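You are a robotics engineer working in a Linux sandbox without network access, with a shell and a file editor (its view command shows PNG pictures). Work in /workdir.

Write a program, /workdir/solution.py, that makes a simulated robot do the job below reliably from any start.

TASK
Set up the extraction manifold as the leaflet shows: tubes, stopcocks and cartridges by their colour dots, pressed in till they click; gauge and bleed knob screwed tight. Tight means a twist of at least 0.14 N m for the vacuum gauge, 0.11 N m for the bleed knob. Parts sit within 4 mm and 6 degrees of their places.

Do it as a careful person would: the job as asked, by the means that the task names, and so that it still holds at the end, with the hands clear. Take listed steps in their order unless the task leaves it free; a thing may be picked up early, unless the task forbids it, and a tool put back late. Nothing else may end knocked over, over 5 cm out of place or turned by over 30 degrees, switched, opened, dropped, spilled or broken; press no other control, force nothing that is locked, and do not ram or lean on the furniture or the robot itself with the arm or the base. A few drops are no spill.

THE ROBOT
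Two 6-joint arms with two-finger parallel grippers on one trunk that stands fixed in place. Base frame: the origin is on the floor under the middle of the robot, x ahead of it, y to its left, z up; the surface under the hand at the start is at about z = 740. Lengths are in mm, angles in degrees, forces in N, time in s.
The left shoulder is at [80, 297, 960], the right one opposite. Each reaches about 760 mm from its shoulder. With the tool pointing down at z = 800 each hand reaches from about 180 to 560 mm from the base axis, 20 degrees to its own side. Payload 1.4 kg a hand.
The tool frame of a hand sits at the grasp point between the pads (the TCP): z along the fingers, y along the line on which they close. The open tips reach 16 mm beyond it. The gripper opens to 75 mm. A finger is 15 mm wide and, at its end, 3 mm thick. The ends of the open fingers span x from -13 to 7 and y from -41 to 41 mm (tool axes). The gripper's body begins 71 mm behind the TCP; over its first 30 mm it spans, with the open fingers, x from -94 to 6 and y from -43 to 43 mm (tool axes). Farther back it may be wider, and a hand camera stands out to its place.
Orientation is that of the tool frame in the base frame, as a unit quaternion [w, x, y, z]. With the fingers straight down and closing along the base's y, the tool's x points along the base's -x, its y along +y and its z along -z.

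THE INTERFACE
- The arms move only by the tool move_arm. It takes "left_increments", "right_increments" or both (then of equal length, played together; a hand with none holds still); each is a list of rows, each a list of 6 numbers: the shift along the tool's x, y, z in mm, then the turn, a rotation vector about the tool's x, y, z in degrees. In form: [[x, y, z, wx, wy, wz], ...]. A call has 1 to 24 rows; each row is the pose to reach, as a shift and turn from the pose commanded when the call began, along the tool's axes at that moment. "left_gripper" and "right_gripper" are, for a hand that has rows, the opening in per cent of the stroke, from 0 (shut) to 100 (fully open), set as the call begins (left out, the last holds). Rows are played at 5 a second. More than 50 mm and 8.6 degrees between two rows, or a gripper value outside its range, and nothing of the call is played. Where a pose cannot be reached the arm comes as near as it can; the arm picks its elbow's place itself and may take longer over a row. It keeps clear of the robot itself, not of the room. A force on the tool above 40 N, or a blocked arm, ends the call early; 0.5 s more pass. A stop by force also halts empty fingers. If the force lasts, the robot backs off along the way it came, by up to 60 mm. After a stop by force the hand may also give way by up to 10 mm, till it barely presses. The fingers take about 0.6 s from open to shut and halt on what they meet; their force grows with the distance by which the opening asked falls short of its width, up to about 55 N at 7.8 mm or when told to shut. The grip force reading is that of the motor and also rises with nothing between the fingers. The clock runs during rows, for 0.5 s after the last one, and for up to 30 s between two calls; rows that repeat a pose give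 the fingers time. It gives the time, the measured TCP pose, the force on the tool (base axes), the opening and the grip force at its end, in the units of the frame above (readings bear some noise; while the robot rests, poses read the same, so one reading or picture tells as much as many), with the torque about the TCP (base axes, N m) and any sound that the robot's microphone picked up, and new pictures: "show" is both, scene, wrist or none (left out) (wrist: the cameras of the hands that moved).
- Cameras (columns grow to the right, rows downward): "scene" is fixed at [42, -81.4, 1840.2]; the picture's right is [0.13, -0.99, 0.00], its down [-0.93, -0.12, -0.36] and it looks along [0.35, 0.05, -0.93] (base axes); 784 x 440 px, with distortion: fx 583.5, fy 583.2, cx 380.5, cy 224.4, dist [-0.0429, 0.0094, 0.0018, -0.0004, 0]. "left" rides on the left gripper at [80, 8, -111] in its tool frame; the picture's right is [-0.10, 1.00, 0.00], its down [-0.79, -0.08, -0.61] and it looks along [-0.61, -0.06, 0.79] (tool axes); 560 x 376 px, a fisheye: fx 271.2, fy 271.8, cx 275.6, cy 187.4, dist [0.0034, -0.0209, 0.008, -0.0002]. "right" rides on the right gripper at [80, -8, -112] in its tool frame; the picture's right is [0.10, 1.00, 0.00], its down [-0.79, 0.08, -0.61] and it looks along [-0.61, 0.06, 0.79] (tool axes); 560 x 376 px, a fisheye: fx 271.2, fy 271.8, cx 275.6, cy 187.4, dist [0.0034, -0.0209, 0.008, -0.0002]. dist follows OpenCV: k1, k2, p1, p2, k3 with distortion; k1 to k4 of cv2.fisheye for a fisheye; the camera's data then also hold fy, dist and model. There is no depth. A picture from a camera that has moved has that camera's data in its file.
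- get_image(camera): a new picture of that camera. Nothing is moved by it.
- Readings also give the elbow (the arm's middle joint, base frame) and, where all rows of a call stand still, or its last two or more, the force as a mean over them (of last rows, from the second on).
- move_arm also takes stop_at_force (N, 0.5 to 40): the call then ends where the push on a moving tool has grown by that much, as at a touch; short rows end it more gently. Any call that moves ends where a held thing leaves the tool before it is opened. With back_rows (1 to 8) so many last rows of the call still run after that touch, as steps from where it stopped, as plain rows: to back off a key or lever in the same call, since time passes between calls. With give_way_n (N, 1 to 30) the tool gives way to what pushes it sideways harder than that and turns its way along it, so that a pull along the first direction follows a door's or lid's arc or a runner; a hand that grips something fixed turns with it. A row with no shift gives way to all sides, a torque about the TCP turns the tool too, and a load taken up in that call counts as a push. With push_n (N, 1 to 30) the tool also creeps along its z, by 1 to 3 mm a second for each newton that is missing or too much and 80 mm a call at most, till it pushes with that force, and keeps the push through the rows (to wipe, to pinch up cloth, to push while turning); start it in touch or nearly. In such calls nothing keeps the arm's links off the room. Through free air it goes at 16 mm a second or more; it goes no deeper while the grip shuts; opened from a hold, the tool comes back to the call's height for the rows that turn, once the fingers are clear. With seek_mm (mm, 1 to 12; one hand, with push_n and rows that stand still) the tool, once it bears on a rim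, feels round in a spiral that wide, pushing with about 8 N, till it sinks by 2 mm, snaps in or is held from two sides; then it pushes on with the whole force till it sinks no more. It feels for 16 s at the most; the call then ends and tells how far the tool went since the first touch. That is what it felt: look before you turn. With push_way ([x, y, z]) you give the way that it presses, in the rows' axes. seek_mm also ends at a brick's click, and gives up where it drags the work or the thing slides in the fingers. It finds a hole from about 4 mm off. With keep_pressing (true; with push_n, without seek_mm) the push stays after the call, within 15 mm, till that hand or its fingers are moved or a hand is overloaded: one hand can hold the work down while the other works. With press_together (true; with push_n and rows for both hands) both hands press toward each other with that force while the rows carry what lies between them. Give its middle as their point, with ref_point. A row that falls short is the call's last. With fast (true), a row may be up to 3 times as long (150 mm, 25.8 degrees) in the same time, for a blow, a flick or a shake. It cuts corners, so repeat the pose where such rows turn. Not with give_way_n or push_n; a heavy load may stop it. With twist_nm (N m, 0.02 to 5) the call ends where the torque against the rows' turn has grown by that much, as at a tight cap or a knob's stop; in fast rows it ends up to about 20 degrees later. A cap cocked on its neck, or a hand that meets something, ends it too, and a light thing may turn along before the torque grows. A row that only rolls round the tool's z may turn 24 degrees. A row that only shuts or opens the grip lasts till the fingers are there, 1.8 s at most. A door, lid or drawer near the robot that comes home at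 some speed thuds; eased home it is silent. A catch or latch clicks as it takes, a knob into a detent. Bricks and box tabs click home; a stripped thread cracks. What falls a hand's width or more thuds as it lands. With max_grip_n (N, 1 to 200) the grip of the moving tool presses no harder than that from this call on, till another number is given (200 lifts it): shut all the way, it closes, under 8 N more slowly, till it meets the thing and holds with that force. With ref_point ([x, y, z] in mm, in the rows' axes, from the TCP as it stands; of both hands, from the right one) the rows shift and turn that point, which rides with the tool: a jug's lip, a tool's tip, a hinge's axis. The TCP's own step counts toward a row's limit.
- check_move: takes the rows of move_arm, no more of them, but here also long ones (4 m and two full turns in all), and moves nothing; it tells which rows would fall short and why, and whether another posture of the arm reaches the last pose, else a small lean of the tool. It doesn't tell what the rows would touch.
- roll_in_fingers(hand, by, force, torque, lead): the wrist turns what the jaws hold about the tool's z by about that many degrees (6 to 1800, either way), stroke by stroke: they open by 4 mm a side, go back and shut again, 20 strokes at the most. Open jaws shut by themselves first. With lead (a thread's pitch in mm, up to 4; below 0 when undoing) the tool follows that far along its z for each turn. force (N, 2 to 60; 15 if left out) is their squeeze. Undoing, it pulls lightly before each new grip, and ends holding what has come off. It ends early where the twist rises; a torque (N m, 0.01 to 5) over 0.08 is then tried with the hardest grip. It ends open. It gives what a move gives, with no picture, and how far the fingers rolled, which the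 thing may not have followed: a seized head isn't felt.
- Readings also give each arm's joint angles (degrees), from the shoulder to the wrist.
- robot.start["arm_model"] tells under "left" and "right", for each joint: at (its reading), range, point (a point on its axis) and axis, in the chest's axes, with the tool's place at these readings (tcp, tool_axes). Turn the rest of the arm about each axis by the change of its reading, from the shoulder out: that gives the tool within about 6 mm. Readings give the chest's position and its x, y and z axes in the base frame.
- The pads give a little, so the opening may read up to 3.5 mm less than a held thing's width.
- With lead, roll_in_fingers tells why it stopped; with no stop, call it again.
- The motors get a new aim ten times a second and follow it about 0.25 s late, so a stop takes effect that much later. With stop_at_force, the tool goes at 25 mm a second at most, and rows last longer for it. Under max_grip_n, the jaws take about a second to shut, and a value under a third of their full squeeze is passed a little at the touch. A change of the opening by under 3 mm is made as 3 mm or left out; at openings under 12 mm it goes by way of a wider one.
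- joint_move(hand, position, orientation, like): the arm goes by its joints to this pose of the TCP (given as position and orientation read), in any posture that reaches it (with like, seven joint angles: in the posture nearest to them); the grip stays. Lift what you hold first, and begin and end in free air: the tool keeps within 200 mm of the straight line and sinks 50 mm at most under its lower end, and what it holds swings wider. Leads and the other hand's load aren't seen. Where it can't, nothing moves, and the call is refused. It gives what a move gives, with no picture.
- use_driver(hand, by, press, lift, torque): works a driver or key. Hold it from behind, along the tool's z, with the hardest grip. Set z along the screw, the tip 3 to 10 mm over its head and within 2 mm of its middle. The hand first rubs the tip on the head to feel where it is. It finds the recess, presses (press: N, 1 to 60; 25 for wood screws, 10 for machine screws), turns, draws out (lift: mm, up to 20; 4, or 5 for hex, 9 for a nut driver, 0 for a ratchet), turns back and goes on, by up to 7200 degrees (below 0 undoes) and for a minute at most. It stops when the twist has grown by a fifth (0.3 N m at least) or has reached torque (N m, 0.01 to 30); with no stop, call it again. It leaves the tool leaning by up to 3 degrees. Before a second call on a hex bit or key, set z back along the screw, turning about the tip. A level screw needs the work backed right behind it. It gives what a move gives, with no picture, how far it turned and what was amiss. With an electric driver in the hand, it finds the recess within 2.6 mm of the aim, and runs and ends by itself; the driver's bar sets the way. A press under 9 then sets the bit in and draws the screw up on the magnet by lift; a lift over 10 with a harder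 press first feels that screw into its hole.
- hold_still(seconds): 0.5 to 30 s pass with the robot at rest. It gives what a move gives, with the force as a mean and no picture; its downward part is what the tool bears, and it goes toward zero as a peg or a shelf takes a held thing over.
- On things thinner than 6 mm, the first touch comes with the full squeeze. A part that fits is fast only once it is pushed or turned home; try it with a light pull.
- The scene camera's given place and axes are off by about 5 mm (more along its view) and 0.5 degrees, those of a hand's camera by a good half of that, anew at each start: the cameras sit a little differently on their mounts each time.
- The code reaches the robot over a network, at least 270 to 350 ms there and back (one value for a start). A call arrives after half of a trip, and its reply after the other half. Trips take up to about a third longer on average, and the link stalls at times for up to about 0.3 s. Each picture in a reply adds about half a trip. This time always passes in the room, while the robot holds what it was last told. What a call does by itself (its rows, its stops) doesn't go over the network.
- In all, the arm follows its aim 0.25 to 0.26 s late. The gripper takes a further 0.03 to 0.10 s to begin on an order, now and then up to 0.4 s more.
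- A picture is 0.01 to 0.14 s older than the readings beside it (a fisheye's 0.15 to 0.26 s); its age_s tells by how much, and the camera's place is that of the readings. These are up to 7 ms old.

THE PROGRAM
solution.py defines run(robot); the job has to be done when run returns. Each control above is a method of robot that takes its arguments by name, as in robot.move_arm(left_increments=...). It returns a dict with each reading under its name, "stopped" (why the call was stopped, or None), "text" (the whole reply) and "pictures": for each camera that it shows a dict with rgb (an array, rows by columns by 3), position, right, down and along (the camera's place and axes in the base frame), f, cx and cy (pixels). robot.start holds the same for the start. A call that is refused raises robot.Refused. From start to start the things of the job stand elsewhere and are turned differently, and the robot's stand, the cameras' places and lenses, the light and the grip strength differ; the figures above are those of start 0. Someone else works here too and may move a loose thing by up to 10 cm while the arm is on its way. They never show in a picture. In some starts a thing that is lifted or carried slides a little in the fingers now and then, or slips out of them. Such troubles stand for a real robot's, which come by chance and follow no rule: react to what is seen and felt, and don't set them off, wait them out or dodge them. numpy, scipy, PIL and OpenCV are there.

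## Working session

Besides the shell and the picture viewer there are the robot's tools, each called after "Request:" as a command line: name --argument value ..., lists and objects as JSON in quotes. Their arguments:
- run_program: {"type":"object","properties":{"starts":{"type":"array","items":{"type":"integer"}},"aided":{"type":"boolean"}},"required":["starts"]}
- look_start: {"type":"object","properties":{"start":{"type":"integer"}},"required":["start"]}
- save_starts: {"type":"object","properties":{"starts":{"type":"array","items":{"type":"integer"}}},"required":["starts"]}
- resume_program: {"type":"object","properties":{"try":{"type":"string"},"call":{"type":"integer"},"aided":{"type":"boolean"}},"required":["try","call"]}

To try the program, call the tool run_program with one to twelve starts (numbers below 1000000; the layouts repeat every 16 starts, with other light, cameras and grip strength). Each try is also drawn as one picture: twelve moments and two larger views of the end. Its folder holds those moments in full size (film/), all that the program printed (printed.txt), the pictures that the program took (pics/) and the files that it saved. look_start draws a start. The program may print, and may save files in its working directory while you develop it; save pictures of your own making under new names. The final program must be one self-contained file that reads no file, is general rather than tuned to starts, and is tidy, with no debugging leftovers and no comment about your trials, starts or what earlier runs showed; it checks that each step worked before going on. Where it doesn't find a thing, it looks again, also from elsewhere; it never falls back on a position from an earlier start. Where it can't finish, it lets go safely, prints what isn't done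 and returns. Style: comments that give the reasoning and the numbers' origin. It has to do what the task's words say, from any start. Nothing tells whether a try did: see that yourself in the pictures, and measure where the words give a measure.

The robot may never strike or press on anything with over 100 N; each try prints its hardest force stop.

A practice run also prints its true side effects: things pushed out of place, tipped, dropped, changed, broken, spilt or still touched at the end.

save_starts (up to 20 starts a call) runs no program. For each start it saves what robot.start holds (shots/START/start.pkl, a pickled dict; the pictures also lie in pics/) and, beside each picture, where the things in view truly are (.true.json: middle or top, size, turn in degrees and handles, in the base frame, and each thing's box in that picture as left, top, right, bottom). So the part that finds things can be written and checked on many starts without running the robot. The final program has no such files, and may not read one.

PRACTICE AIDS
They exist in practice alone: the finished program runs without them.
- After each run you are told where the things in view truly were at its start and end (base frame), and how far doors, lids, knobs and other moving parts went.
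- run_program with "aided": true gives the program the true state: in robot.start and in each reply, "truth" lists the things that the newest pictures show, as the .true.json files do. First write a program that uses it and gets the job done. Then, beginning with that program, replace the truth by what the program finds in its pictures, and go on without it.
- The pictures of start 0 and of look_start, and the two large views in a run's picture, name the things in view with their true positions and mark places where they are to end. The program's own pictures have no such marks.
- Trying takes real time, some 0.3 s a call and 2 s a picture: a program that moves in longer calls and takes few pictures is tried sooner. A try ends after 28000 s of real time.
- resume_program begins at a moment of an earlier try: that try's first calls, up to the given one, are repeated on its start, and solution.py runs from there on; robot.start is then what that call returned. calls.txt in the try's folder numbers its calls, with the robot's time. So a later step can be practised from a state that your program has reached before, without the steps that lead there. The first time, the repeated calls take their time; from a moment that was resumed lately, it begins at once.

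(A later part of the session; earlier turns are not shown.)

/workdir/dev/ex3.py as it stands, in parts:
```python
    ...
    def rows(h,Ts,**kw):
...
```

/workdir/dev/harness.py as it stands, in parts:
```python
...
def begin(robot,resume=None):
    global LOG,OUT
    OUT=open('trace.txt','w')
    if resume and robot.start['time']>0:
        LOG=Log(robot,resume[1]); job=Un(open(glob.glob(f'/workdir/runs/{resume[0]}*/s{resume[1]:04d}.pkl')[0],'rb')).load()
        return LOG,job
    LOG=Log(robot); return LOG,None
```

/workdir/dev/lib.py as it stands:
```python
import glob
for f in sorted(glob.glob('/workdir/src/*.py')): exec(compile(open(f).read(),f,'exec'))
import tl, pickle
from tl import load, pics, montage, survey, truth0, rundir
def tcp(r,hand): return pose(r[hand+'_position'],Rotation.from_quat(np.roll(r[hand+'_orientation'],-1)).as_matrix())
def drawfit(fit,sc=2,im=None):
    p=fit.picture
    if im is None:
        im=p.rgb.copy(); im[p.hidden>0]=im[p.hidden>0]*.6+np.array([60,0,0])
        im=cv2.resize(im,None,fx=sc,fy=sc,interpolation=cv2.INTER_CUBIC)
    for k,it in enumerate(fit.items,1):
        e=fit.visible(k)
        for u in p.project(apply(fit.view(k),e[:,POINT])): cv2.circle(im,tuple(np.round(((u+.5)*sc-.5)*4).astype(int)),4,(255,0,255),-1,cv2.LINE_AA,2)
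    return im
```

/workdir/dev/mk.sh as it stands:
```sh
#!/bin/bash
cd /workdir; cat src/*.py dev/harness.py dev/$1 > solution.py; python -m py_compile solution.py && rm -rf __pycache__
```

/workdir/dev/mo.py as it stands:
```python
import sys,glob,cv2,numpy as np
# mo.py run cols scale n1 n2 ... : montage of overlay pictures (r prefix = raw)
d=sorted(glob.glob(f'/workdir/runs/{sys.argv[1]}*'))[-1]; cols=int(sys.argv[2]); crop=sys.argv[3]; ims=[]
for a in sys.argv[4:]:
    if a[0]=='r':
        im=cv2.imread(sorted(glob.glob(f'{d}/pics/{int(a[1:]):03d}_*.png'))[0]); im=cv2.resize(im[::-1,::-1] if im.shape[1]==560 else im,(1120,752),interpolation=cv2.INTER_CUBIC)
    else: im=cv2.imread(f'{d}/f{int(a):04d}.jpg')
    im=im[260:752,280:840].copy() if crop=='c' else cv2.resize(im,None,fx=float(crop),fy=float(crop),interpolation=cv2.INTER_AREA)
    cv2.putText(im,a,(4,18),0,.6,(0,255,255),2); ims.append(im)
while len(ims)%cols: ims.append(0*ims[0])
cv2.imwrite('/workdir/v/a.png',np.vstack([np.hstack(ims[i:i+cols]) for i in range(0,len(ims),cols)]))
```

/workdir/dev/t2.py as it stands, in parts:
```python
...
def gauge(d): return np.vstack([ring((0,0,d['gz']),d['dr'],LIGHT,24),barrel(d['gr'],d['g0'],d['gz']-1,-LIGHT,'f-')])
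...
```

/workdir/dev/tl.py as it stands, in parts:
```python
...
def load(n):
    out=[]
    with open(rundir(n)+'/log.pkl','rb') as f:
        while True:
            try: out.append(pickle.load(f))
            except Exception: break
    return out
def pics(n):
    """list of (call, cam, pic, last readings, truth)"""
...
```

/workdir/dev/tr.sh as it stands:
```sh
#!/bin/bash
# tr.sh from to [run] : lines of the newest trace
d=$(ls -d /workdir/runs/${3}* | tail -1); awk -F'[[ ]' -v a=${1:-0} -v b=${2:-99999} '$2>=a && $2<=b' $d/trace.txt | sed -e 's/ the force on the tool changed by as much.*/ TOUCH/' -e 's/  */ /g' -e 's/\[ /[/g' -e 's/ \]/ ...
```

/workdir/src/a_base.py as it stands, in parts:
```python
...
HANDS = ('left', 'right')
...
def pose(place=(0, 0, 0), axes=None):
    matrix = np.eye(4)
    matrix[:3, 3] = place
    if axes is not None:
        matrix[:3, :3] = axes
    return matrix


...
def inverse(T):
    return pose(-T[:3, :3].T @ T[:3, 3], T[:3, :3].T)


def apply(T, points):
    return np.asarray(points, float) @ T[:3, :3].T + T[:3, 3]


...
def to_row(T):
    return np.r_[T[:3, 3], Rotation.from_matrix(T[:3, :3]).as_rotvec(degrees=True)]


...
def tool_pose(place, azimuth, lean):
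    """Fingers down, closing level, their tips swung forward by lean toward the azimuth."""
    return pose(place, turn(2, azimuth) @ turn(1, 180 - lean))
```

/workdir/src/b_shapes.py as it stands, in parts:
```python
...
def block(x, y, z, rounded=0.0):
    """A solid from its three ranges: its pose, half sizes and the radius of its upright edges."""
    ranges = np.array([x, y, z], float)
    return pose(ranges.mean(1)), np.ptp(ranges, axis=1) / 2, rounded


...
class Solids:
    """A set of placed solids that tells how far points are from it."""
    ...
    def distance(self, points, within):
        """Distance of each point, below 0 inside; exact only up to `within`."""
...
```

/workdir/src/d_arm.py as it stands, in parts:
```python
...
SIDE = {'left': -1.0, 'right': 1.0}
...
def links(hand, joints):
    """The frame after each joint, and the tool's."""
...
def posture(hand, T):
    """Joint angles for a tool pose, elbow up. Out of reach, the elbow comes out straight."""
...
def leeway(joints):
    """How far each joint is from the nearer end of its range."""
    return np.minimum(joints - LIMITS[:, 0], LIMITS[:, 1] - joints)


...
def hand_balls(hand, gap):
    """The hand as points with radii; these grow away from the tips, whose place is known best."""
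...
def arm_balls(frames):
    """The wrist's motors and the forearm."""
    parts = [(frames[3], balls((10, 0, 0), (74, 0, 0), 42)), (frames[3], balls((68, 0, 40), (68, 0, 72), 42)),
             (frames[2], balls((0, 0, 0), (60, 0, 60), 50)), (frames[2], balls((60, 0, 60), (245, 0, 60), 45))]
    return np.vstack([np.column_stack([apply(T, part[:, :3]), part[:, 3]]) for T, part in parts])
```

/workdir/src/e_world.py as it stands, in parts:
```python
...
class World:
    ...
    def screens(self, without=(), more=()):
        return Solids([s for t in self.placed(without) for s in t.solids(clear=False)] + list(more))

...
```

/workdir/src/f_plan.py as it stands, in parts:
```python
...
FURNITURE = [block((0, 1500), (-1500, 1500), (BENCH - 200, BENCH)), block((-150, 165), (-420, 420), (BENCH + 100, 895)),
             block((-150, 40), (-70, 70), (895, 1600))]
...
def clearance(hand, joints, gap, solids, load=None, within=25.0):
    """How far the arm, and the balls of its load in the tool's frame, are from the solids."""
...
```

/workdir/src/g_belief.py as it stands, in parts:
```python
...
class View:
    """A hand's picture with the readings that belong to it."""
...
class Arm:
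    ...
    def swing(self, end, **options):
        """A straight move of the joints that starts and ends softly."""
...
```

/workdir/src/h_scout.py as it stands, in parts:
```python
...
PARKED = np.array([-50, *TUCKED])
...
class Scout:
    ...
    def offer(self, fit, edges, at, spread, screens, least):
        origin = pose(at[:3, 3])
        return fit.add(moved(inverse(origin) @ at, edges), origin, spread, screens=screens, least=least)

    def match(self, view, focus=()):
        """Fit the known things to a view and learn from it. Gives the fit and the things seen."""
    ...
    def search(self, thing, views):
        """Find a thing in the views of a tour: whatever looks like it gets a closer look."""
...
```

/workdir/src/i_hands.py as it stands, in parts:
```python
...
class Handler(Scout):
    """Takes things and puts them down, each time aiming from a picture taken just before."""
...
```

```bash
cd /workdir && dev/tr.sh | grep -v "look\|CHECK" | head -70
```

```text
[74 119s] r 3 d [-0. -1.6 -0.4] err [-0. -1.6 -0.4] 0.3 at [313.3 -65.6 799.3] F [1.2 0.2 -0.7] gap 53.8 {open: 54.0}
[75 120s] r 4 d [0.3 -0.3 29.7] err [0.3 0.3 -0.2] 0.2 at [313.7 -65.3 829.] F [0. 0.6 -1.2] gap 53.8 
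[75 121s] right (50, 29, 4) 150 100
[76 125s] r 22 d [-0.4 -2. 66.1] err [-0. -0. 0.1] 0.4 at [311.4 -66.3 898.3] F [0.7 0.6 0.] gap 53.8 
[77 127s] r 5 d [1. 0.3 -68.5] err [0.7 0. 1.2] 0.2 at [312.1 -66.3 829.5] F [0.4 0. 1.3] gap 50.9 {open: 52.0}
[79 129s] r 5 d [-2.7 2.2 -21.9] err [-0.8 0.8 -0.8] 0.2 at [310.5 -65.3 809.4] F [0.5 0.5 1.4] gap 50.9 
[80 130s] r 3 d [1. -1.1 -12.] err [0.2 -0.4 -0.8] 0.3 at [311.5 -66.4 797.4] F [-0.4 0.4 0.4] gap 50.9 {stop_at_force: 10}
[82 134s] r 3 d [-0.7 0.5 -0.7] err [-0.7 0.5 -0.7] 0.4 at [311.6 -66. 796.7] F [-1.4 -2.4 3.4] gap 41.0 {max_grip_n: 12, open: 0.0}
[82 134s] grip 11.8 [-0.05, -0.05, -0.02]
[83 138s] r 10 d [-1.8 1. 2.3] err [-1.1 -1. -1.9] 12.0 at [308.6 -65.1 796.8] F [0.7 0.7 -1.4] gap 41.0 {twist_nm: 0.15} right hand out of reach, approached as far as the arm can: row 9 (row 9: the arm would meet the robots body; short by 0.0 mm and 6.0 degre
[83 138s] torque [-15. -6. 1.] [0.5 -1.5 -1.4 -0.2 -0.2 -37.8]
[84 140s] r 10 d [0. 0. 0.] err [-1.6 -1.7 -1.6] 61.3 at [308.6 -65.1 796.8] F [0.2 0.5 -0.9] gap 41.0 {twist_nm: 0.15} right hand out of reach, approached as far as the arm can: row 1 (row 1: the arm would meet the robots body; short by 1.0 mm and 8.0 degrees
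[84 140s] torque [-16. -7. 2.] [0.5 -1.5 -1.4 -0.2 -0.3 -37.7]
[86 143s] r 3 d [0.6 0.5 0.6] err [0.6 0.5 0.6] 0.7 at [310.3 -65. 797.9] F [0.2 0.1 -1.4] gap 52.0 {open: 52.0}
[87 145s] r 6 d [2.8 -0.6 0.6] err [1.9 1. 2.1] 0.9 at [313.2 -64.9 800.3] F [-0.8 -0.3 0.9] gap 52.0 
[89 148s] r 3 d [-1.8 0.4 -0.5] err [-1.8 0.4 -0.5] 0.4 at [311.8 -64.6 800.3] F [-0.4 -1.2 0.5] gap 41.6 {max_grip_n: 12, open: 0.0}
[89 148s] grip 8.1 [-0.01, 0.0, 0.06]
[90 152s] r 10 d [0.2 0.7 -0.1] err [1.6 -0.1 -0.1] 12.0 at [311.5 -64.1 798.5] F [-2.8 -1.9 3.6] gap 41.6 {twist_nm: 0.15} right hand out of reach, approached as far as the arm can: row 9 (row 9: the arm would meet the robots body; short by 1.0 mm and 7.0 deg
[90 152s] torque [0. -4. 4.] [-0.2 1.7 0.3 0.2 0.1 -37.9]
[91 154s] r 10 d [0. 0. 0.] err [-0.1 0.1 -0.2] 60.8 at [311.5 -64.1 798.5] F [-2.9 -1. 3.3] gap 41.6 {twist_nm: 0.15} right hand out of reach, approached as far as the arm can: row 1 (row 1: the arm would meet the robots body; short by 1.0 mm and 8.0 degrees)
[91 154s] torque [-4. -5. -3.] [-0.2 1.7 0.3 0.2 0.1 -37.9]
[93 157s] r 3 d [-0.3 0.4 0.] err [-0.3 0.4 0.] 0.2 at [311.9 -63.9 798.9] F [-0.4 -0.4 -0.1] gap 51.5 {open: 52.0}
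[94 159s] r 6 d [-1.2 -3.7 -2.7] err [-0.7 -1.3 -0.5] 0.6 at [310.6 -67.2 797.7] F [-0.7 0.6 0.8] gap 51.5 
[96 162s] r 3 d [-1.4 0.2 -0.7] err [-1.4 0.2 -0.7] 0.2 at [310.1 -67.7 797.3] F [0.2 -1.7 0.6] gap 41.0 {max_grip_n: 12, open: 0.0}
[96 162s] grip 8.5 [0.0, 0.0, 0.01]
[97 167s] r 10 d [-1. 2.2 0.4] err [-1.6 -1.5 -2.4] 12.6 at [308.3 -65.6 796.2] F [-0.9 0.5 1.] gap 41.0 {twist_nm: 0.15} right hand out of reach, approached as far as the arm can: row 9 (row 9: the arm would meet the robots body; short by 0.0 mm and 7.0 degre
[97 167s] torque [-3. 3. 4.] [1.2 -2. -2. -0.5 -0.4 -37.3]
[98 168s] r 10 d [0. 0. 0.] err [-3.5 -1. -2.6] 61.4 at [308.3 -65.6 796.2] F [-0.3 0.4 -0.2] gap 41.0 {twist_nm: 0.15} right hand out of reach, approached as far as the arm can: row 1 (row 1: the arm would meet the robots body; short by 1.0 mm and 8.0 degrees
[98 168s] torque [-7. 2. 8.] [1.2 -2. -2. -0.5 -0.4 -37.3]
[100 172s] r 3 d [1.5 1.1 1.] err [1.5 1.1 1.] 0.2 at [310.4 -64.8 797.1] F [0.2 -0.2 0.3] gap 52.0 {open: 52.0}
[101 173s] r 6 d [2.9 -1.5 0.6] err [2. 0.3 1.1] 1.3 at [313.3 -65.5 799.3] F [-0.3 0.1 -0.3] gap 52.0 
[103 176s] r 3 d [-1.5 0.6 -0.3] err [-1.5 0.6 -0.3] 0.8 at [312.1 -64.9 799.4] F [-0.1 2.2 -0.1] gap 41.6 {max_grip_n: 12, open: 0.0}
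[103 176s] grip 8.1 [-0.05, -0.05, -0.03]
[104 179s] r 10 d [-1. 1.3 1.2] err [1. -0.1 0.2] 13.5 at [311. -64. 799.] F [-2.1 -2.8 2.3] gap 41.6 {twist_nm: 0.15} right hand out of reach, approached as far as the arm can: row 8 (row 8: the arm would meet the robots body; short by 0.0 mm and 3.0 degrees)
[104 179s] torque [-3. 1. 5.] [-0.2 1.4 0.7 0.6 -0.1 -36.5]
[105 181s] r 10 d [0. 0. 0.] err [-1.1 0.5 -0.] 62.2 at [311. -64. 799.] F [-1.9 -2. 3.8] gap 41.6 {twist_nm: 0.15} right hand out of reach, approached as far as the arm can: row 1 (row 1: the arm would meet the robots body; short by 0.0 mm and 8.0 degrees)
[105 181s] torque [-5. -3. 6.] [-0.2 1.4 0.7 0.6 -0.1 -36.5]
[107 185s] r 3 d [-0. 0.3 0.] err [-0. 0.3 0.] 0.1 at [311.4 -64.4 799.2] F [0.6 -1.3 0.8] gap 51.5 {open: 52.0}
[108 187s] r 6 d [0.3 -2.9 -3.3] err [0.2 -0.7 -0.8] 0.8 at [311.5 -66.5 797.5] F [1. 1.1 -0.3] gap 51.5 
[110 190s] r 3 d [-1.3 -0. -1.] err [-1.3 -0. -1.] 0.2 at [310.2 -66.5 796.8] F [0.5 -0.4 1.] gap 41.2 {max_grip_n: 12, open: 0.0}
[110 190s] grip 9.8 [-0.05, 0.01, 0.0]
[111 194s] r 10 d [-2.3 1.7 1.9] err [-1.8 -1.4 -1.4] 13.5 at [308. -65.3 797.3] F [-0.7 -1.7 1.6] gap 41.0 {twist_nm: 0.15} right hand out of reach, approached as far as the arm can: row 8 (row 8: the arm would meet the robots body; short by 0.0 mm and 3.0 de
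[111 194s] torque [-1. 4. 4.] [0.8 -2.3 -1. -0.5 -0.4 -36.5]
[112 195s] r 10 d [0. 0. 0.] err [-4. -0.8 -1.6] 62.2 at [308. -65.3 797.3] F [-1.4 -0.3 0.7] gap 41.0 {twist_nm: 0.15} right hand out of reach, approached as far as the arm can: row 1 (row 1: the arm would meet the robots body; short by 1.0 mm and 8.0 degrees
[112 195s] torque [5. 6. 3.] [0.8 -2.3 -1. -0.5 -0.4 -36.5]
[114 199s] r 3 d [0.4 0.9 0.] err [0.4 0.9 0.] 0.4 at [309.2 -65.1 797.5] F [0.2 -0.4 0.] gap 52.0 {open: 52.0}
[115 200s] r 6 d [3.8 -1.9 -0.1] err [1.6 -0.1 0.8] 0.9 at [312.9 -65.9 799.1] F [-1. -0.2 0.4] gap 52.0 
[117 204s] r 3 d [-2. 0.2 -0.8] err [-2. 0.2 -0.8] 0.9 at [311.6 -65.5 799.3] F [-0.7 1.2 0.8] gap 41.6 {max_grip_n: 12, open: 0.0}
[117 204s] grip 7.7 [-0.05, -0.03, -0.02]
[118 207s] r 10 d [-0.9 2.2 0.5] err [0.8 -0.2 -0.7] 12.7 at [310.8 -64.1 798.] F [-2.1 -2. 2.1] gap 41.6 {twist_nm: 0.15} right hand out of reach, approached as far as the arm can: row 9 (row 9: the arm would meet the robots body; short by 0.0 mm and 8.0 degr
[118 207s] torque [1. 2. 4.] [-0.1 1. -0.3 0.2 -0.3 -37.2]
[119 209s] r 10 d [0. 0. 0.] err [-1.5 0.4 -1.] 61.5 at [310.8 -64.1 798.] F [-1.6 -1.3 2.4] gap 41.6 {twist_nm: 0.15} right hand out of reach, approached as far as the arm can: row 1 (row 1: the arm would meet the robots body; short by 0.0 mm and 8.0 degrees)
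[119 209s] torque [2. 1. 3.] [-0.1 1. -0.3 0.2 -0.3 -37.2]
[121 212s] r 3 d [-0.1 0.2 -0.4] err [-0.1 0.2 -0.4] 0.1 at [311.1 -64.6 797.8] F [0. 0.3 0.6] gap 51.5 {open: 52.0}
[122 213s] r 6 d [0.9 -2.3 -0.6] err [0.4 -0. 0.7] 0.7 at [311.7 -65.8 799.] F [-1.6 -0.5 0.4] gap 51.5 
[124 217s] r 3 d [-1.4 -0.2 -0.7] err [-1.4 -0.2 -0.7] 0.5 at [310.7 -66.1 798.9] F [-0.1 0.1 0.5] gap 41.6 {max_grip_n: 12, open: 0.0}
[124 217s] grip 11.6 [0.07, 0.05, 0.03]
[125 221s] r 10 d [-0.2 2.7 1.3] err [0.6 -0. -0.1] 13.1 at [310.6 -63.9 798.6] F [3. 0.8 0.3] gap 41.0 {twist_nm: 0.15} right hand out of reach, approached as far as the arm can: row 8 (row 8: the arm would meet the robots body; short by 0.0 mm and 3.0 degree
[125 221s] torque [1. 2. 6.] [-0.5 0.7 0.3 0.1 0. -36.8]
[126 222s] r 10 d [0.3 -0.2 -0.2] err [-1.5 0.5 -0.5] 61.9 at [310.9 -64.1 798.4] F [-0.7 -0.4 1.4] gap 41.0 {twist_nm: 0.15} right hand out of reach, approached as far as the arm can: row 1 (row 1: the arm would meet the robots body; short by 0.0 mm and 8.0 d
[126 222s] torque [3. 3. 2.] [-0.2 1. 0.1 0.1 0. -36.8]
[128 226s] r 3 d [-0.3 0. -0.6] err [-0.3 0. -0.6] 0.4 at [311.2 -64.7 798.2] F [-0.6 -0.5 -0.1] gap 52.0 {open: 52.0}
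[129 227s] r 6 d [0.8 -2.3 -0.8] err [0.2 -0.1 0.6] 0.7 at [311.5 -65.8 798.9] F [-0.2 -1.3 0.1] gap 52.0 
[131 230s] r 3 d [-0.4 0.2 -0.4] err [-0.4 0.2 -0.4] 0.3 at [311. -65.8 798.7] F [0.8 -0.3 0.1] gap 41.6 {max_grip_n: 12, open: 0.0}
[131 230s] grip 8.7 [-0.01, 0.05, 0.03]
[132 233s] r 10 d [-0.9 1.4 0.8] err [-0. -1.2 -0.9] 13.5 at [310. -65.1 797.9] F [-1. -1.3 2.] gap 41.6 {twist_nm: 0.15} right hand out of reach, approached as far as the arm can: row 8 (row 8: the arm would meet the robots body; short by 0.0 mm and 3.0 degre
[132 233s] torque [-5. -3. 6.] [0.8 -0.2 -0.4 -0.2 -0.4 -36.4]
[133 235s] r 10 d [0. 0. 0.] err [-2.5 -0.4 -1.1] 62.2 at [310. -65.1 797.9] F [-1.1 -2. 1.7] gap 41.6 {twist_nm: 0.15} right hand out of reach, approached as far as the arm can: row 1 (row 1: the arm would meet the robots body; short by 1.0 mm and 8.0 degrees
[133 235s] torque [-5. -4. -1.] [0.8 -0.2 -0.4 -0.2 -0.4 -36.4]
[135 238s] r 3 d [-0.5 0.1 -0.2] err [-0.5 0.1 -0.2] 0.3 at [309.9 -65.1 798.] F [-0.1 -0.6 0.1] gap 51.5 {open: 52.0}
```

```bash
cd /workdir/dev && ls ../runs/012_start1/pics | head -5; python mo.py 012 4 c 81 85 88 92 102 116 130 134; python - <<'E'
from lib import *
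L=load(12)
for i,n,kw,o in L:
    if i in(83,): print(o['text'][-700:]); q=np.delete(o['right_joint angles'],2)
F=links('right',q); print(q)
for part in (hand_balls('right',41),):
    P=apply(F[6],part[:,:3]); d=Solids(FURNITURE[1:]).distance(P,200)-part[:,3]; print('hand',d.min(),P[d.argmin()],part[d.argmin()])
part=arm_balls(F); d=Solids(FURNITURE[1:]).distance(part[:,:3],200)-part[:,3]; print('arm',d.min(),part[d.argmin()])
print([T[:3,3] for T in F])
E
```

```text
094_right.json
094_right.png
100_right.json
100_right.png
103_right.json
angles: [-49.2, 5.0, 0.0, 100.8, 54.4, 91.2, -4.1]
left_elbow: [88.2, 332.1, 1223.0]
right_position: [309.0, -63.6, 800.4]
right_orientation: [0.415, -0.194, 0.884, 0.094]
right_wrist_force: [0.7, 0.7, -1.4]
right_ft_torque: [-0.15, -0.06, 0.01]
right_finger_gap: 41.0
right_finger_force: 11.6
right_joint angles: [50.7, 13.9, 0.0, 153.4, -34.6, 109.3, 17.3]
right_elbow: [112.9, -235.9, 1215.9]
right hand out of reach, approached as far as the arm can: row 9 (row 9: the arm would meet the robot's body; short by 0.0 mm and 6.0 degrees)
right joints allow a turn about the tool's z of: [0.0, -110.0]
chest position: [-0.0, 0.2, 959.9]
chest axes: [[1.0, 0.0, 0.0], [0.0, 1.0, 0.0], [0.0, 0.0, 1.0]]
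[ 50.7  13.9 153.4 -34.6 109.3  17.3]
hand 8.03499935538855 [ 181.68 -131.72  810.33] [  84.   -8. -117.   26.]
arm 28.06077856542491 [ 218.47 -106.39  940.27   42.  ]
[array([  60., -300.,  960.]), array([  72.67, -284.52,  960.  ]), array([ 112.84, -235.45, 1216.27]), array([ 184.03, -148.47,  990.45]), array([ 218.47, -106.39,  940.27]), array([ 218.47, -106.39,  940.27]), array([308.48, -63.7 , 800.02])]
```

View /workdir/v/a.png

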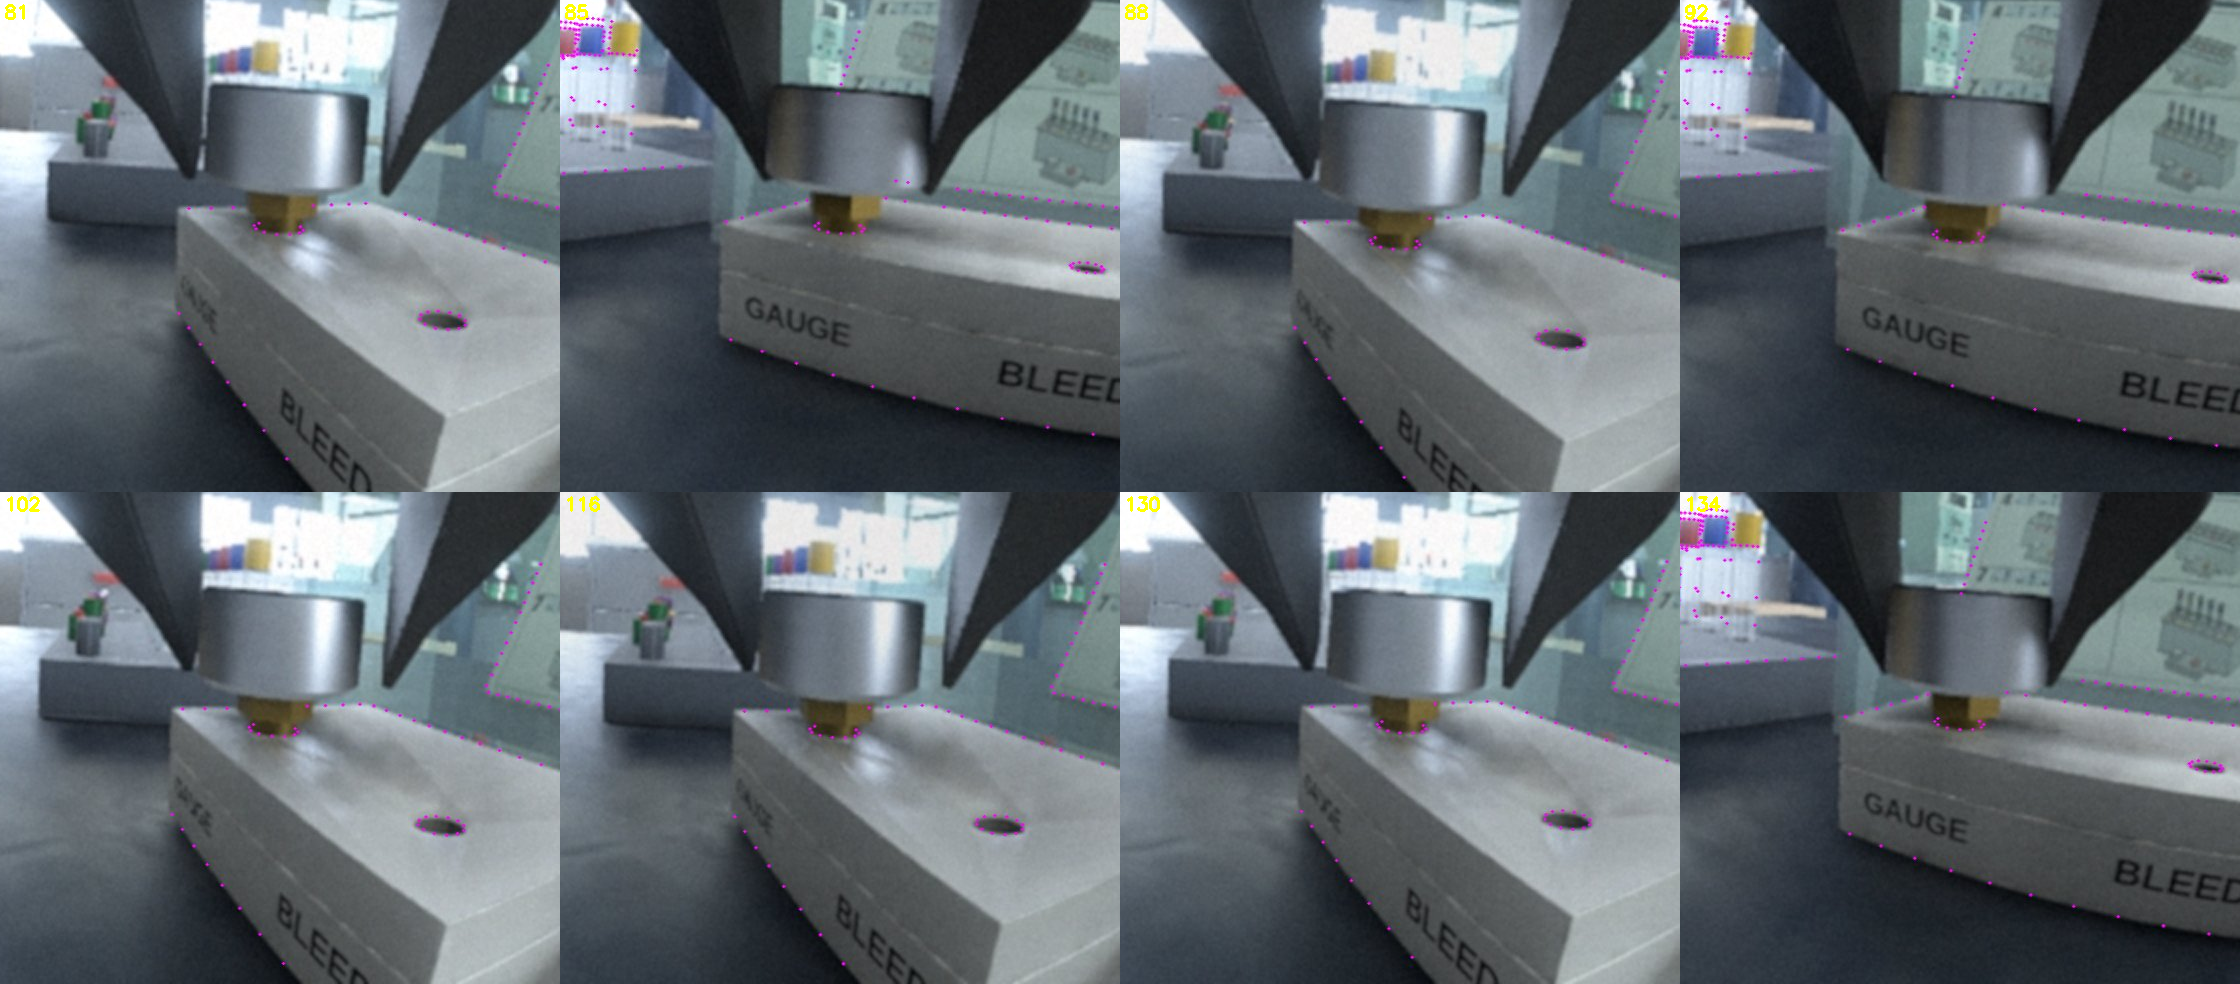

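```bash
cd /workdir && cat > dev/x4.py <<'E'
def run(robot):
    robot,job=begin(robot); job=Handler(robot); rng=np.random.default_rng(1); out=[]
    job.arms['left'].swing(PARKED); job.arms['right'].swing(PARKED)
    body=Solids(FURNITURE[1:])
    for h in HANDS:
        arm=job.arms[h]; arm.swing(np.array([20,25,100,30,90,0.])); n=0
        while n<(260 if h=='right' else 80):
            T=tool_pose((0,SIDE[h]*rng.uniform(-560,180),rng.uniform(755,960)),rng.uniform(-130,130),rng.uniform(-30,85))
            xs=[x for x in range(480,120,-5) if leeway(posture(h,pose((x,0,0))@T)).min()>3]
            c=np.array([clearance(h,posture(h,pose((x,0,0))@T),40,body,within=70) for x in xs])
            if len(xs)<8 or c[0]<45 or c.min()>12: continue
            i=max(0,np.flatnonzero(c<45)[0]-1); xs=xs[i:i+22]
            if (np.diff(xs)!=-5).any(): continue
            Ts=[pose((x,0,0))@T for x in xs]; Ts=[pose((30,0,60))@Ts[0]]+Ts
            try: r=robot.check_move(**{h+'_increments':[to_row(inverse(arm.read)@A).tolist() for A in Ts]})
            except robot.Refused as e: r={'text':'REF '+str(e)}
            out.append((h,Ts,r['text'])); n+=1
        arm.swing(PARKED)
    pickle.dump(out,open('body.pkl','wb')); print(out[-1][2][:600]); print(out[-2][2][:600])
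E
dev/mk.sh x4.py; cd dev; cat > rp.py <<'E'
# offline: load a checkpoint and logged pictures
from lib import *
import io
class Un(pickle.Unpickler):
    def persistent_load(s,n): return None if n=='LOG' else globals()[n]
def state(run,n): return Un(open(glob.glob(f'/workdir/runs/{run}*/s{n:04d}.pkl')[0],'rb')).load()
def views(job,run):
    out={}
    for i,c,p,r,_ in pics(run+'*'):
        if c!='scene':
            job.arms[c].gap=r[c+'_finger_gap']; out[i]=View(job.arms[c],p)
    return out
E
python - <<'E'
from rp import *
job=state('012',80); w=job.world
for i,v in views(job,'012').items():
    if i<81: continue
    f,seen=job.match(v); k=job.offer(f,w.gauge.edges,w.gauge.pose,[1,1,2,2,2,1],w.screens(),.4)
    print(i,k and (to_row(inverse(f.pose(seen[w.tank]))@f.pose(k))[:5]+(32,93.3,-32,0,0)))
E
```

```text
81 [-63.68 118.35  -3.43  -0.52   0.44]
85 [-63.26 118.87  -3.84   1.41  -3.04]
88 [-63.35 118.89  -3.61   0.12   0.12]
92 None
95 [-63.47 118.91  -3.73   0.26   0.01]
99 [-63.08 118.25  -4.2    1.2   -2.54]
102 [-63.57 118.99  -3.85   0.24   0.11]
106 None
109 [-63.45 118.96  -3.74   0.53  -0.1 ]
113 [-62.54 117.83  -4.05   0.24  -0.09]
116 [-63.42 118.97  -4.04   0.47  -0.06]
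120 [-63.25 118.4   -4.95   1.47  -1.95]
123 [-63.62 118.74  -4.24   0.38   0.16]
127 [-63.19 118.46  -4.97   0.99  -2.12]
130 [-63.52 118.71  -4.41   0.07  -0.03]
134 [-63.   118.34  -5.32   0.89  -1.73]
```

Request:
run_program --starts '[1]'

```text
start 1: the program ran to its end; ended at 161 s after 351 calls; force stops 0; side effects: none; picture: runs/013_start1/film.png
truly, at the start (base frame, mm): manifold rack middle [404.0, -276.0, 794.0], turned 4.0 degrees; manifold lid middle [564.0, -378.0, 761.0], turned -172.0 degrees; red collection tube middle [377.0, 203.0, 794.0], turned -95.0 degrees; yellow collection tube middle [369.0, 119.0, 794.0], turned -95.0 degrees; green collection tube middle [385.0, 286.0, 794.0], turned -95.0 degrees; blue collection tube middle [373.0, 161.0, 794.0], turned -95.0 degrees; purple collection tube middle [381.0, 245.0, 794.0], turned -95.0 degrees; red stopcock middle [275.0, 170.0, 779.0], turned -95.0 degrees; red extraction cartridge middle [334.0, 249.0, 781.0], turned -95.0 degrees; yellow stopcock middle [287.0, 296.0, 779.0], turned -95.0 degrees; yellow extraction cartridge middle [326.0, 166.0, 781.0], turned -95.0 degrees; green stopcock middle [271.0, 129.0, 779.0], turned -95.0 degrees; green extraction cartridge middle [330.0, 207.0, 781.0], turned -95.0 degrees; blue stopcock middle [283.0, 254.0, 779.0], turned -95.0 degrees; blue extraction cartridge middle [322.0, 124.0, 781.0], turned -95.0 degrees; purple stopcock middle [279.0, 212.0, 779.0], turned -95.0 degrees
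truly, at the end (base frame, mm): manifold rack middle [404.0, -276.0, 794.0], turned 4.0 degrees; manifold lid middle [564.0, -378.0, 761.0], turned -172.0 degrees; red collection tube middle [377.0, 203.0, 794.0], turned -95.0 degrees; yellow collection tube middle [369.0, 119.0, 794.0], turned -95.0 degrees; green collection tube middle [385.0, 286.0, 794.0], turned -95.0 degrees; blue collection tube middle [373.0, 161.0, 794.0], turned -95.0 degrees; purple collection tube middle [381.0, 245.0, 794.0], turned -95.0 degrees; red stopcock middle [275.0, 170.0, 779.0], turned -95.0 degrees; red extraction cartridge middle [334.0, 249.0, 781.0], turned -95.0 degrees; yellow stopcock middle [287.0, 296.0, 779.0], turned -95.0 degrees; yellow extraction cartridge middle [326.0, 166.0, 781.0], turned -95.0 degrees; green stopcock middle [271.0, 129.0, 779.0], turned -95.0 degrees; green extraction cartridge middle [330.0, 207.0, 781.0], turned -95.0 degrees; blue stopcock middle [283.0, 254.0, 779.0], turned -95.0 degrees; blue extraction cartridge middle [322.0, 124.0, 781.0], turned -95.0 degrees; purple stopcock middle [279.0, 212.0, 779.0], turned -95.0 degrees
every row is in reach
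right hand would fall short: row 19, 20, 21, 22, 23 (row 19: the arm would meet the robot's body; short by 8.0 mm and 0.0 degrees; no clear posture reaches the last pose from here)
```

```bash
cd /workdir/dev && cat > t14.py <<'E'
from lib import *
import re,collections
D=pickle.load(open('/workdir/runs/013_start1/body.pkl','rb')); rows=[]
print(collections.Counter(re.sub(r'[\d.]+','',t.split('(')[-1].split(';')[0]) for _,_,t in D))
for h,Ts,t in D:
    m=re.search(r'\(row (\d+): the arm would meet the robot.s body',t)
    if m and int(m[1])>2: T=Ts[int(m[1])-2]; hit=1
    elif 'every' in t: T=Ts[-1]; hit=0
    else: continue
    q=posture(h,T); F=links(h,q); cam=apply(T,(84,-8*SIDE[h],-117)); rows.append((hit,SIDE[h],T,q,F,cam))
pickle.dump(rows,open('bodyrows.pkl','wb'))
import matplotlib; matplotlib.use('Agg'); import matplotlib.pyplot as P
f,A=P.subplots(2,3,figsize=(16,9))
for j,(nm,g) in enumerate((('cam',lambda r:r[5]),('wrist',lambda r:r[4][4][:3,3]),('j4',lambda r:r[4][3][:3,3]))):
    for hit,c in((1,'r'),(0,'g')):
        p=np.array([g(r)*(1,r[1],1) for r in rows if r[0]==hit]); A[0,j].plot(p[:,0],p[:,2],c+'.'); A[1,j].plot(p[:,0],p[:,1],c+'.')
    A[0,j].set_title(nm); A[0,j].grid(); A[1,j].grid()
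P.tight_layout(); P.savefig('/workdir/v/a.png',dpi=80)
E
python t14.py
```

```text
Counter({"row : the arm would meet the robot's body": 204, 'every row is in reach': 123, ' is at the shoulder)': 11, "row : the arm can't take that pose from this posture": 2})Traceback (most recent call last):
  File "/workdir/dev/t14.py", line 12, in <module>
    import matplotlib; matplotlib.use('Agg'); import matplotlib.pyplot as P
    ^^^^^^^^^^^^^^^^^
ModuleNotFoundError: No module named 'matplotlib'
```

View /workdir/v/a.png

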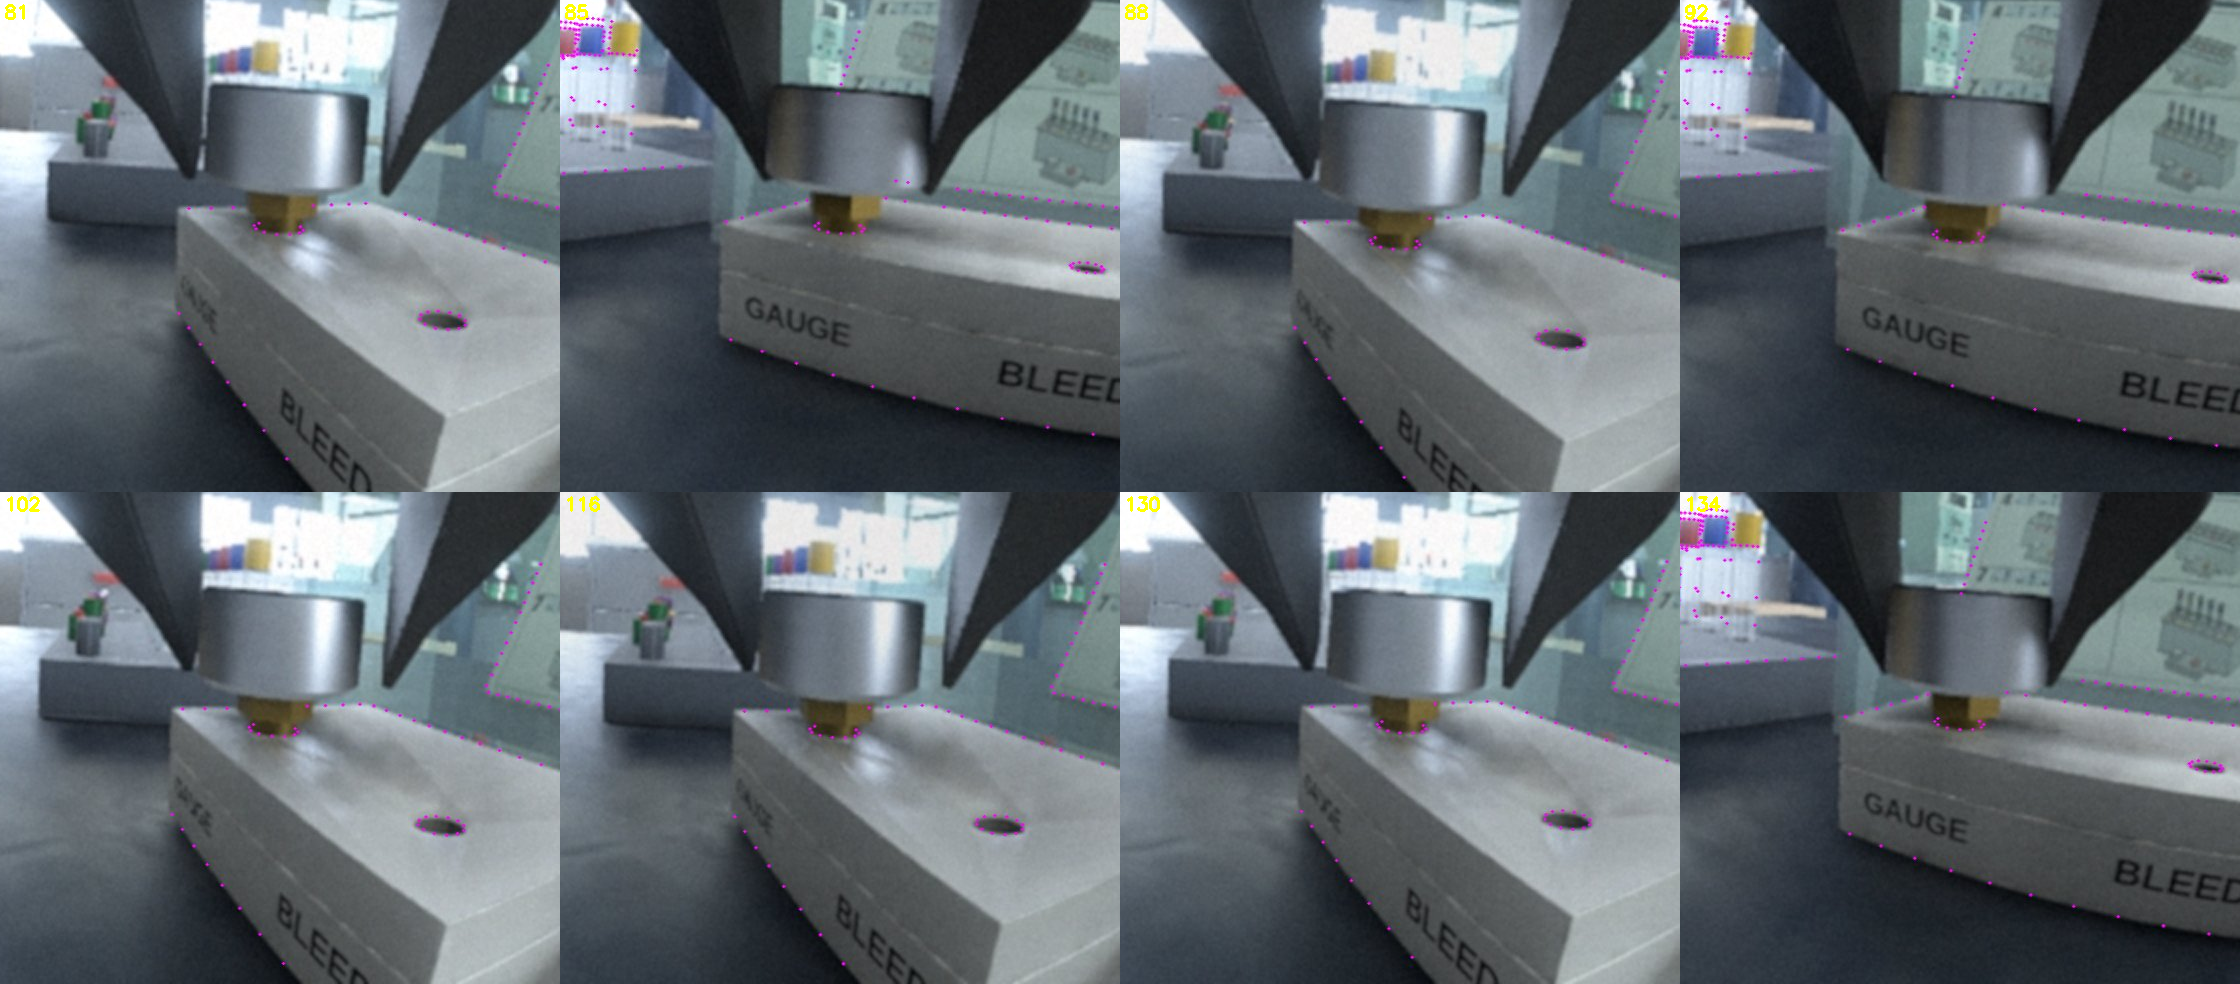

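```bash
cd /workdir/dev && cat > t15.py <<'E'
from lib import *
from scipy.optimize import least_squares
R=pickle.load(open('bodyrows.pkl','rb'))
hit=np.array([r[0] for r in R])==1
def parts(r):
    h='left' if r[1]<0 else 'right'; hb=hand_balls(h,75); hb=np.column_stack([apply(r[4][6],hb[:,:3]),hb[:,3]]); ab=arm_balls(r[4])
    n=(hb[:,3]<=4).sum()
    return [hb[:n:3],hb[hb[:,3]==38],hb[hb[:,3]==26],ab[ab[:,3]==42],ab[ab[:,3]>42]]
PP=[parts(r) for r in R]
def cl(x):
    S=Solids([block((-150,x[0]),(-x[1],x[1]),(x[2],x[3]))])
    return np.array([[(S.distance(p[:,:3],300)-p[:,3]).min() for p in ps] for ps in PP])-x[4:9]
def res(x):
    c=cl(x).min(1)-1.5; return np.r_[np.where(hit,c,np.minimum(c,0)),(x[4:9]-5)/10]
x0=np.array([165,420,820,895,5,5,5,5,5.]); print(np.percentile(cl(np.r_[165,420,840,895,0,0,0,0,0]).min(1)[hit],[0,10,50,90,100]))
s=least_squares(res,x0,loss='soft_l1',f_scale=3,diff_step=1e-3,max_nfev=25); print(s.x); C=cl(s.x); c=C.min(1)
print(np.percentile(c[hit],[0,5,25,50,75,95,100]),np.percentile(c[~hit],[0,5,25]),np.bincount(C.argmin(1)[hit]))
for i in np.argsort(-c*hit)[:8]: print(round(c[i]),C[i].argmin(),R[i][1],R[i][3],R[i][5],R[i][4][4][:3,3])
E
python t15.py
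```

```text
[-45.16 -15.71   0.6   15.84  44.31]
[225.2  487.49 595.64 919.55 -55.89 -90.42 -67.42 -82.38 -72.76]
[-14.02  -8.92  -2.82   1.98  10.35  37.86  60.04] [-13.72  -7.36   4.04] [157   0  44   0   1]
60 0 1.0 [-46.93 -43.13 150.75  28.09  86.98  -3.09] [ 110.18 -371.65  957.97] [ 157.56 -404.37 1082.72]
57 0 1.0 [ -8.53 -32.5  150.93  27.62 104.13  19.93] [ 155.44 -291.07  941.71] [ 221.7  -324.25 1057.41]
49 2 1.0 [  1.21 -54.28 160.74  16.26 100.85   6.9 ] [ 152.59 -300.03  927.59] [ 179.85 -297.47 1062.24]
46 0 1.0 [-11.16 -20.14 145.32  41.21  87.4  -10.59] [ 125.39 -342.59  965.31] [ 237.9  -335.1  1043.82]
44 0 -1.0 [-15.45 -26.5  152.34  26.77  89.76  -0.46] [133.87 329.58 933.07] [ 223.84  345.28 1035.72]
43 0 1.0 [ 17.13 -39.59 142.15  67.96  98.38  41.09] [  63.92 -225.44 1019.67] [ 170.99 -265.78 1095.75]
43 0 1.0 [-64.65 -32.58 140.32  74.95  61.26 -95.58] [  41.7  -465.25  986.07] [ 113.95 -413.85 1091.03]
40 0 1.0 [ 24.46 -31.47 140.96  70.41  89.73 -70.43] [ 200.17 -371.43 1036.03] [ 181.33 -244.82 1085.97]
```

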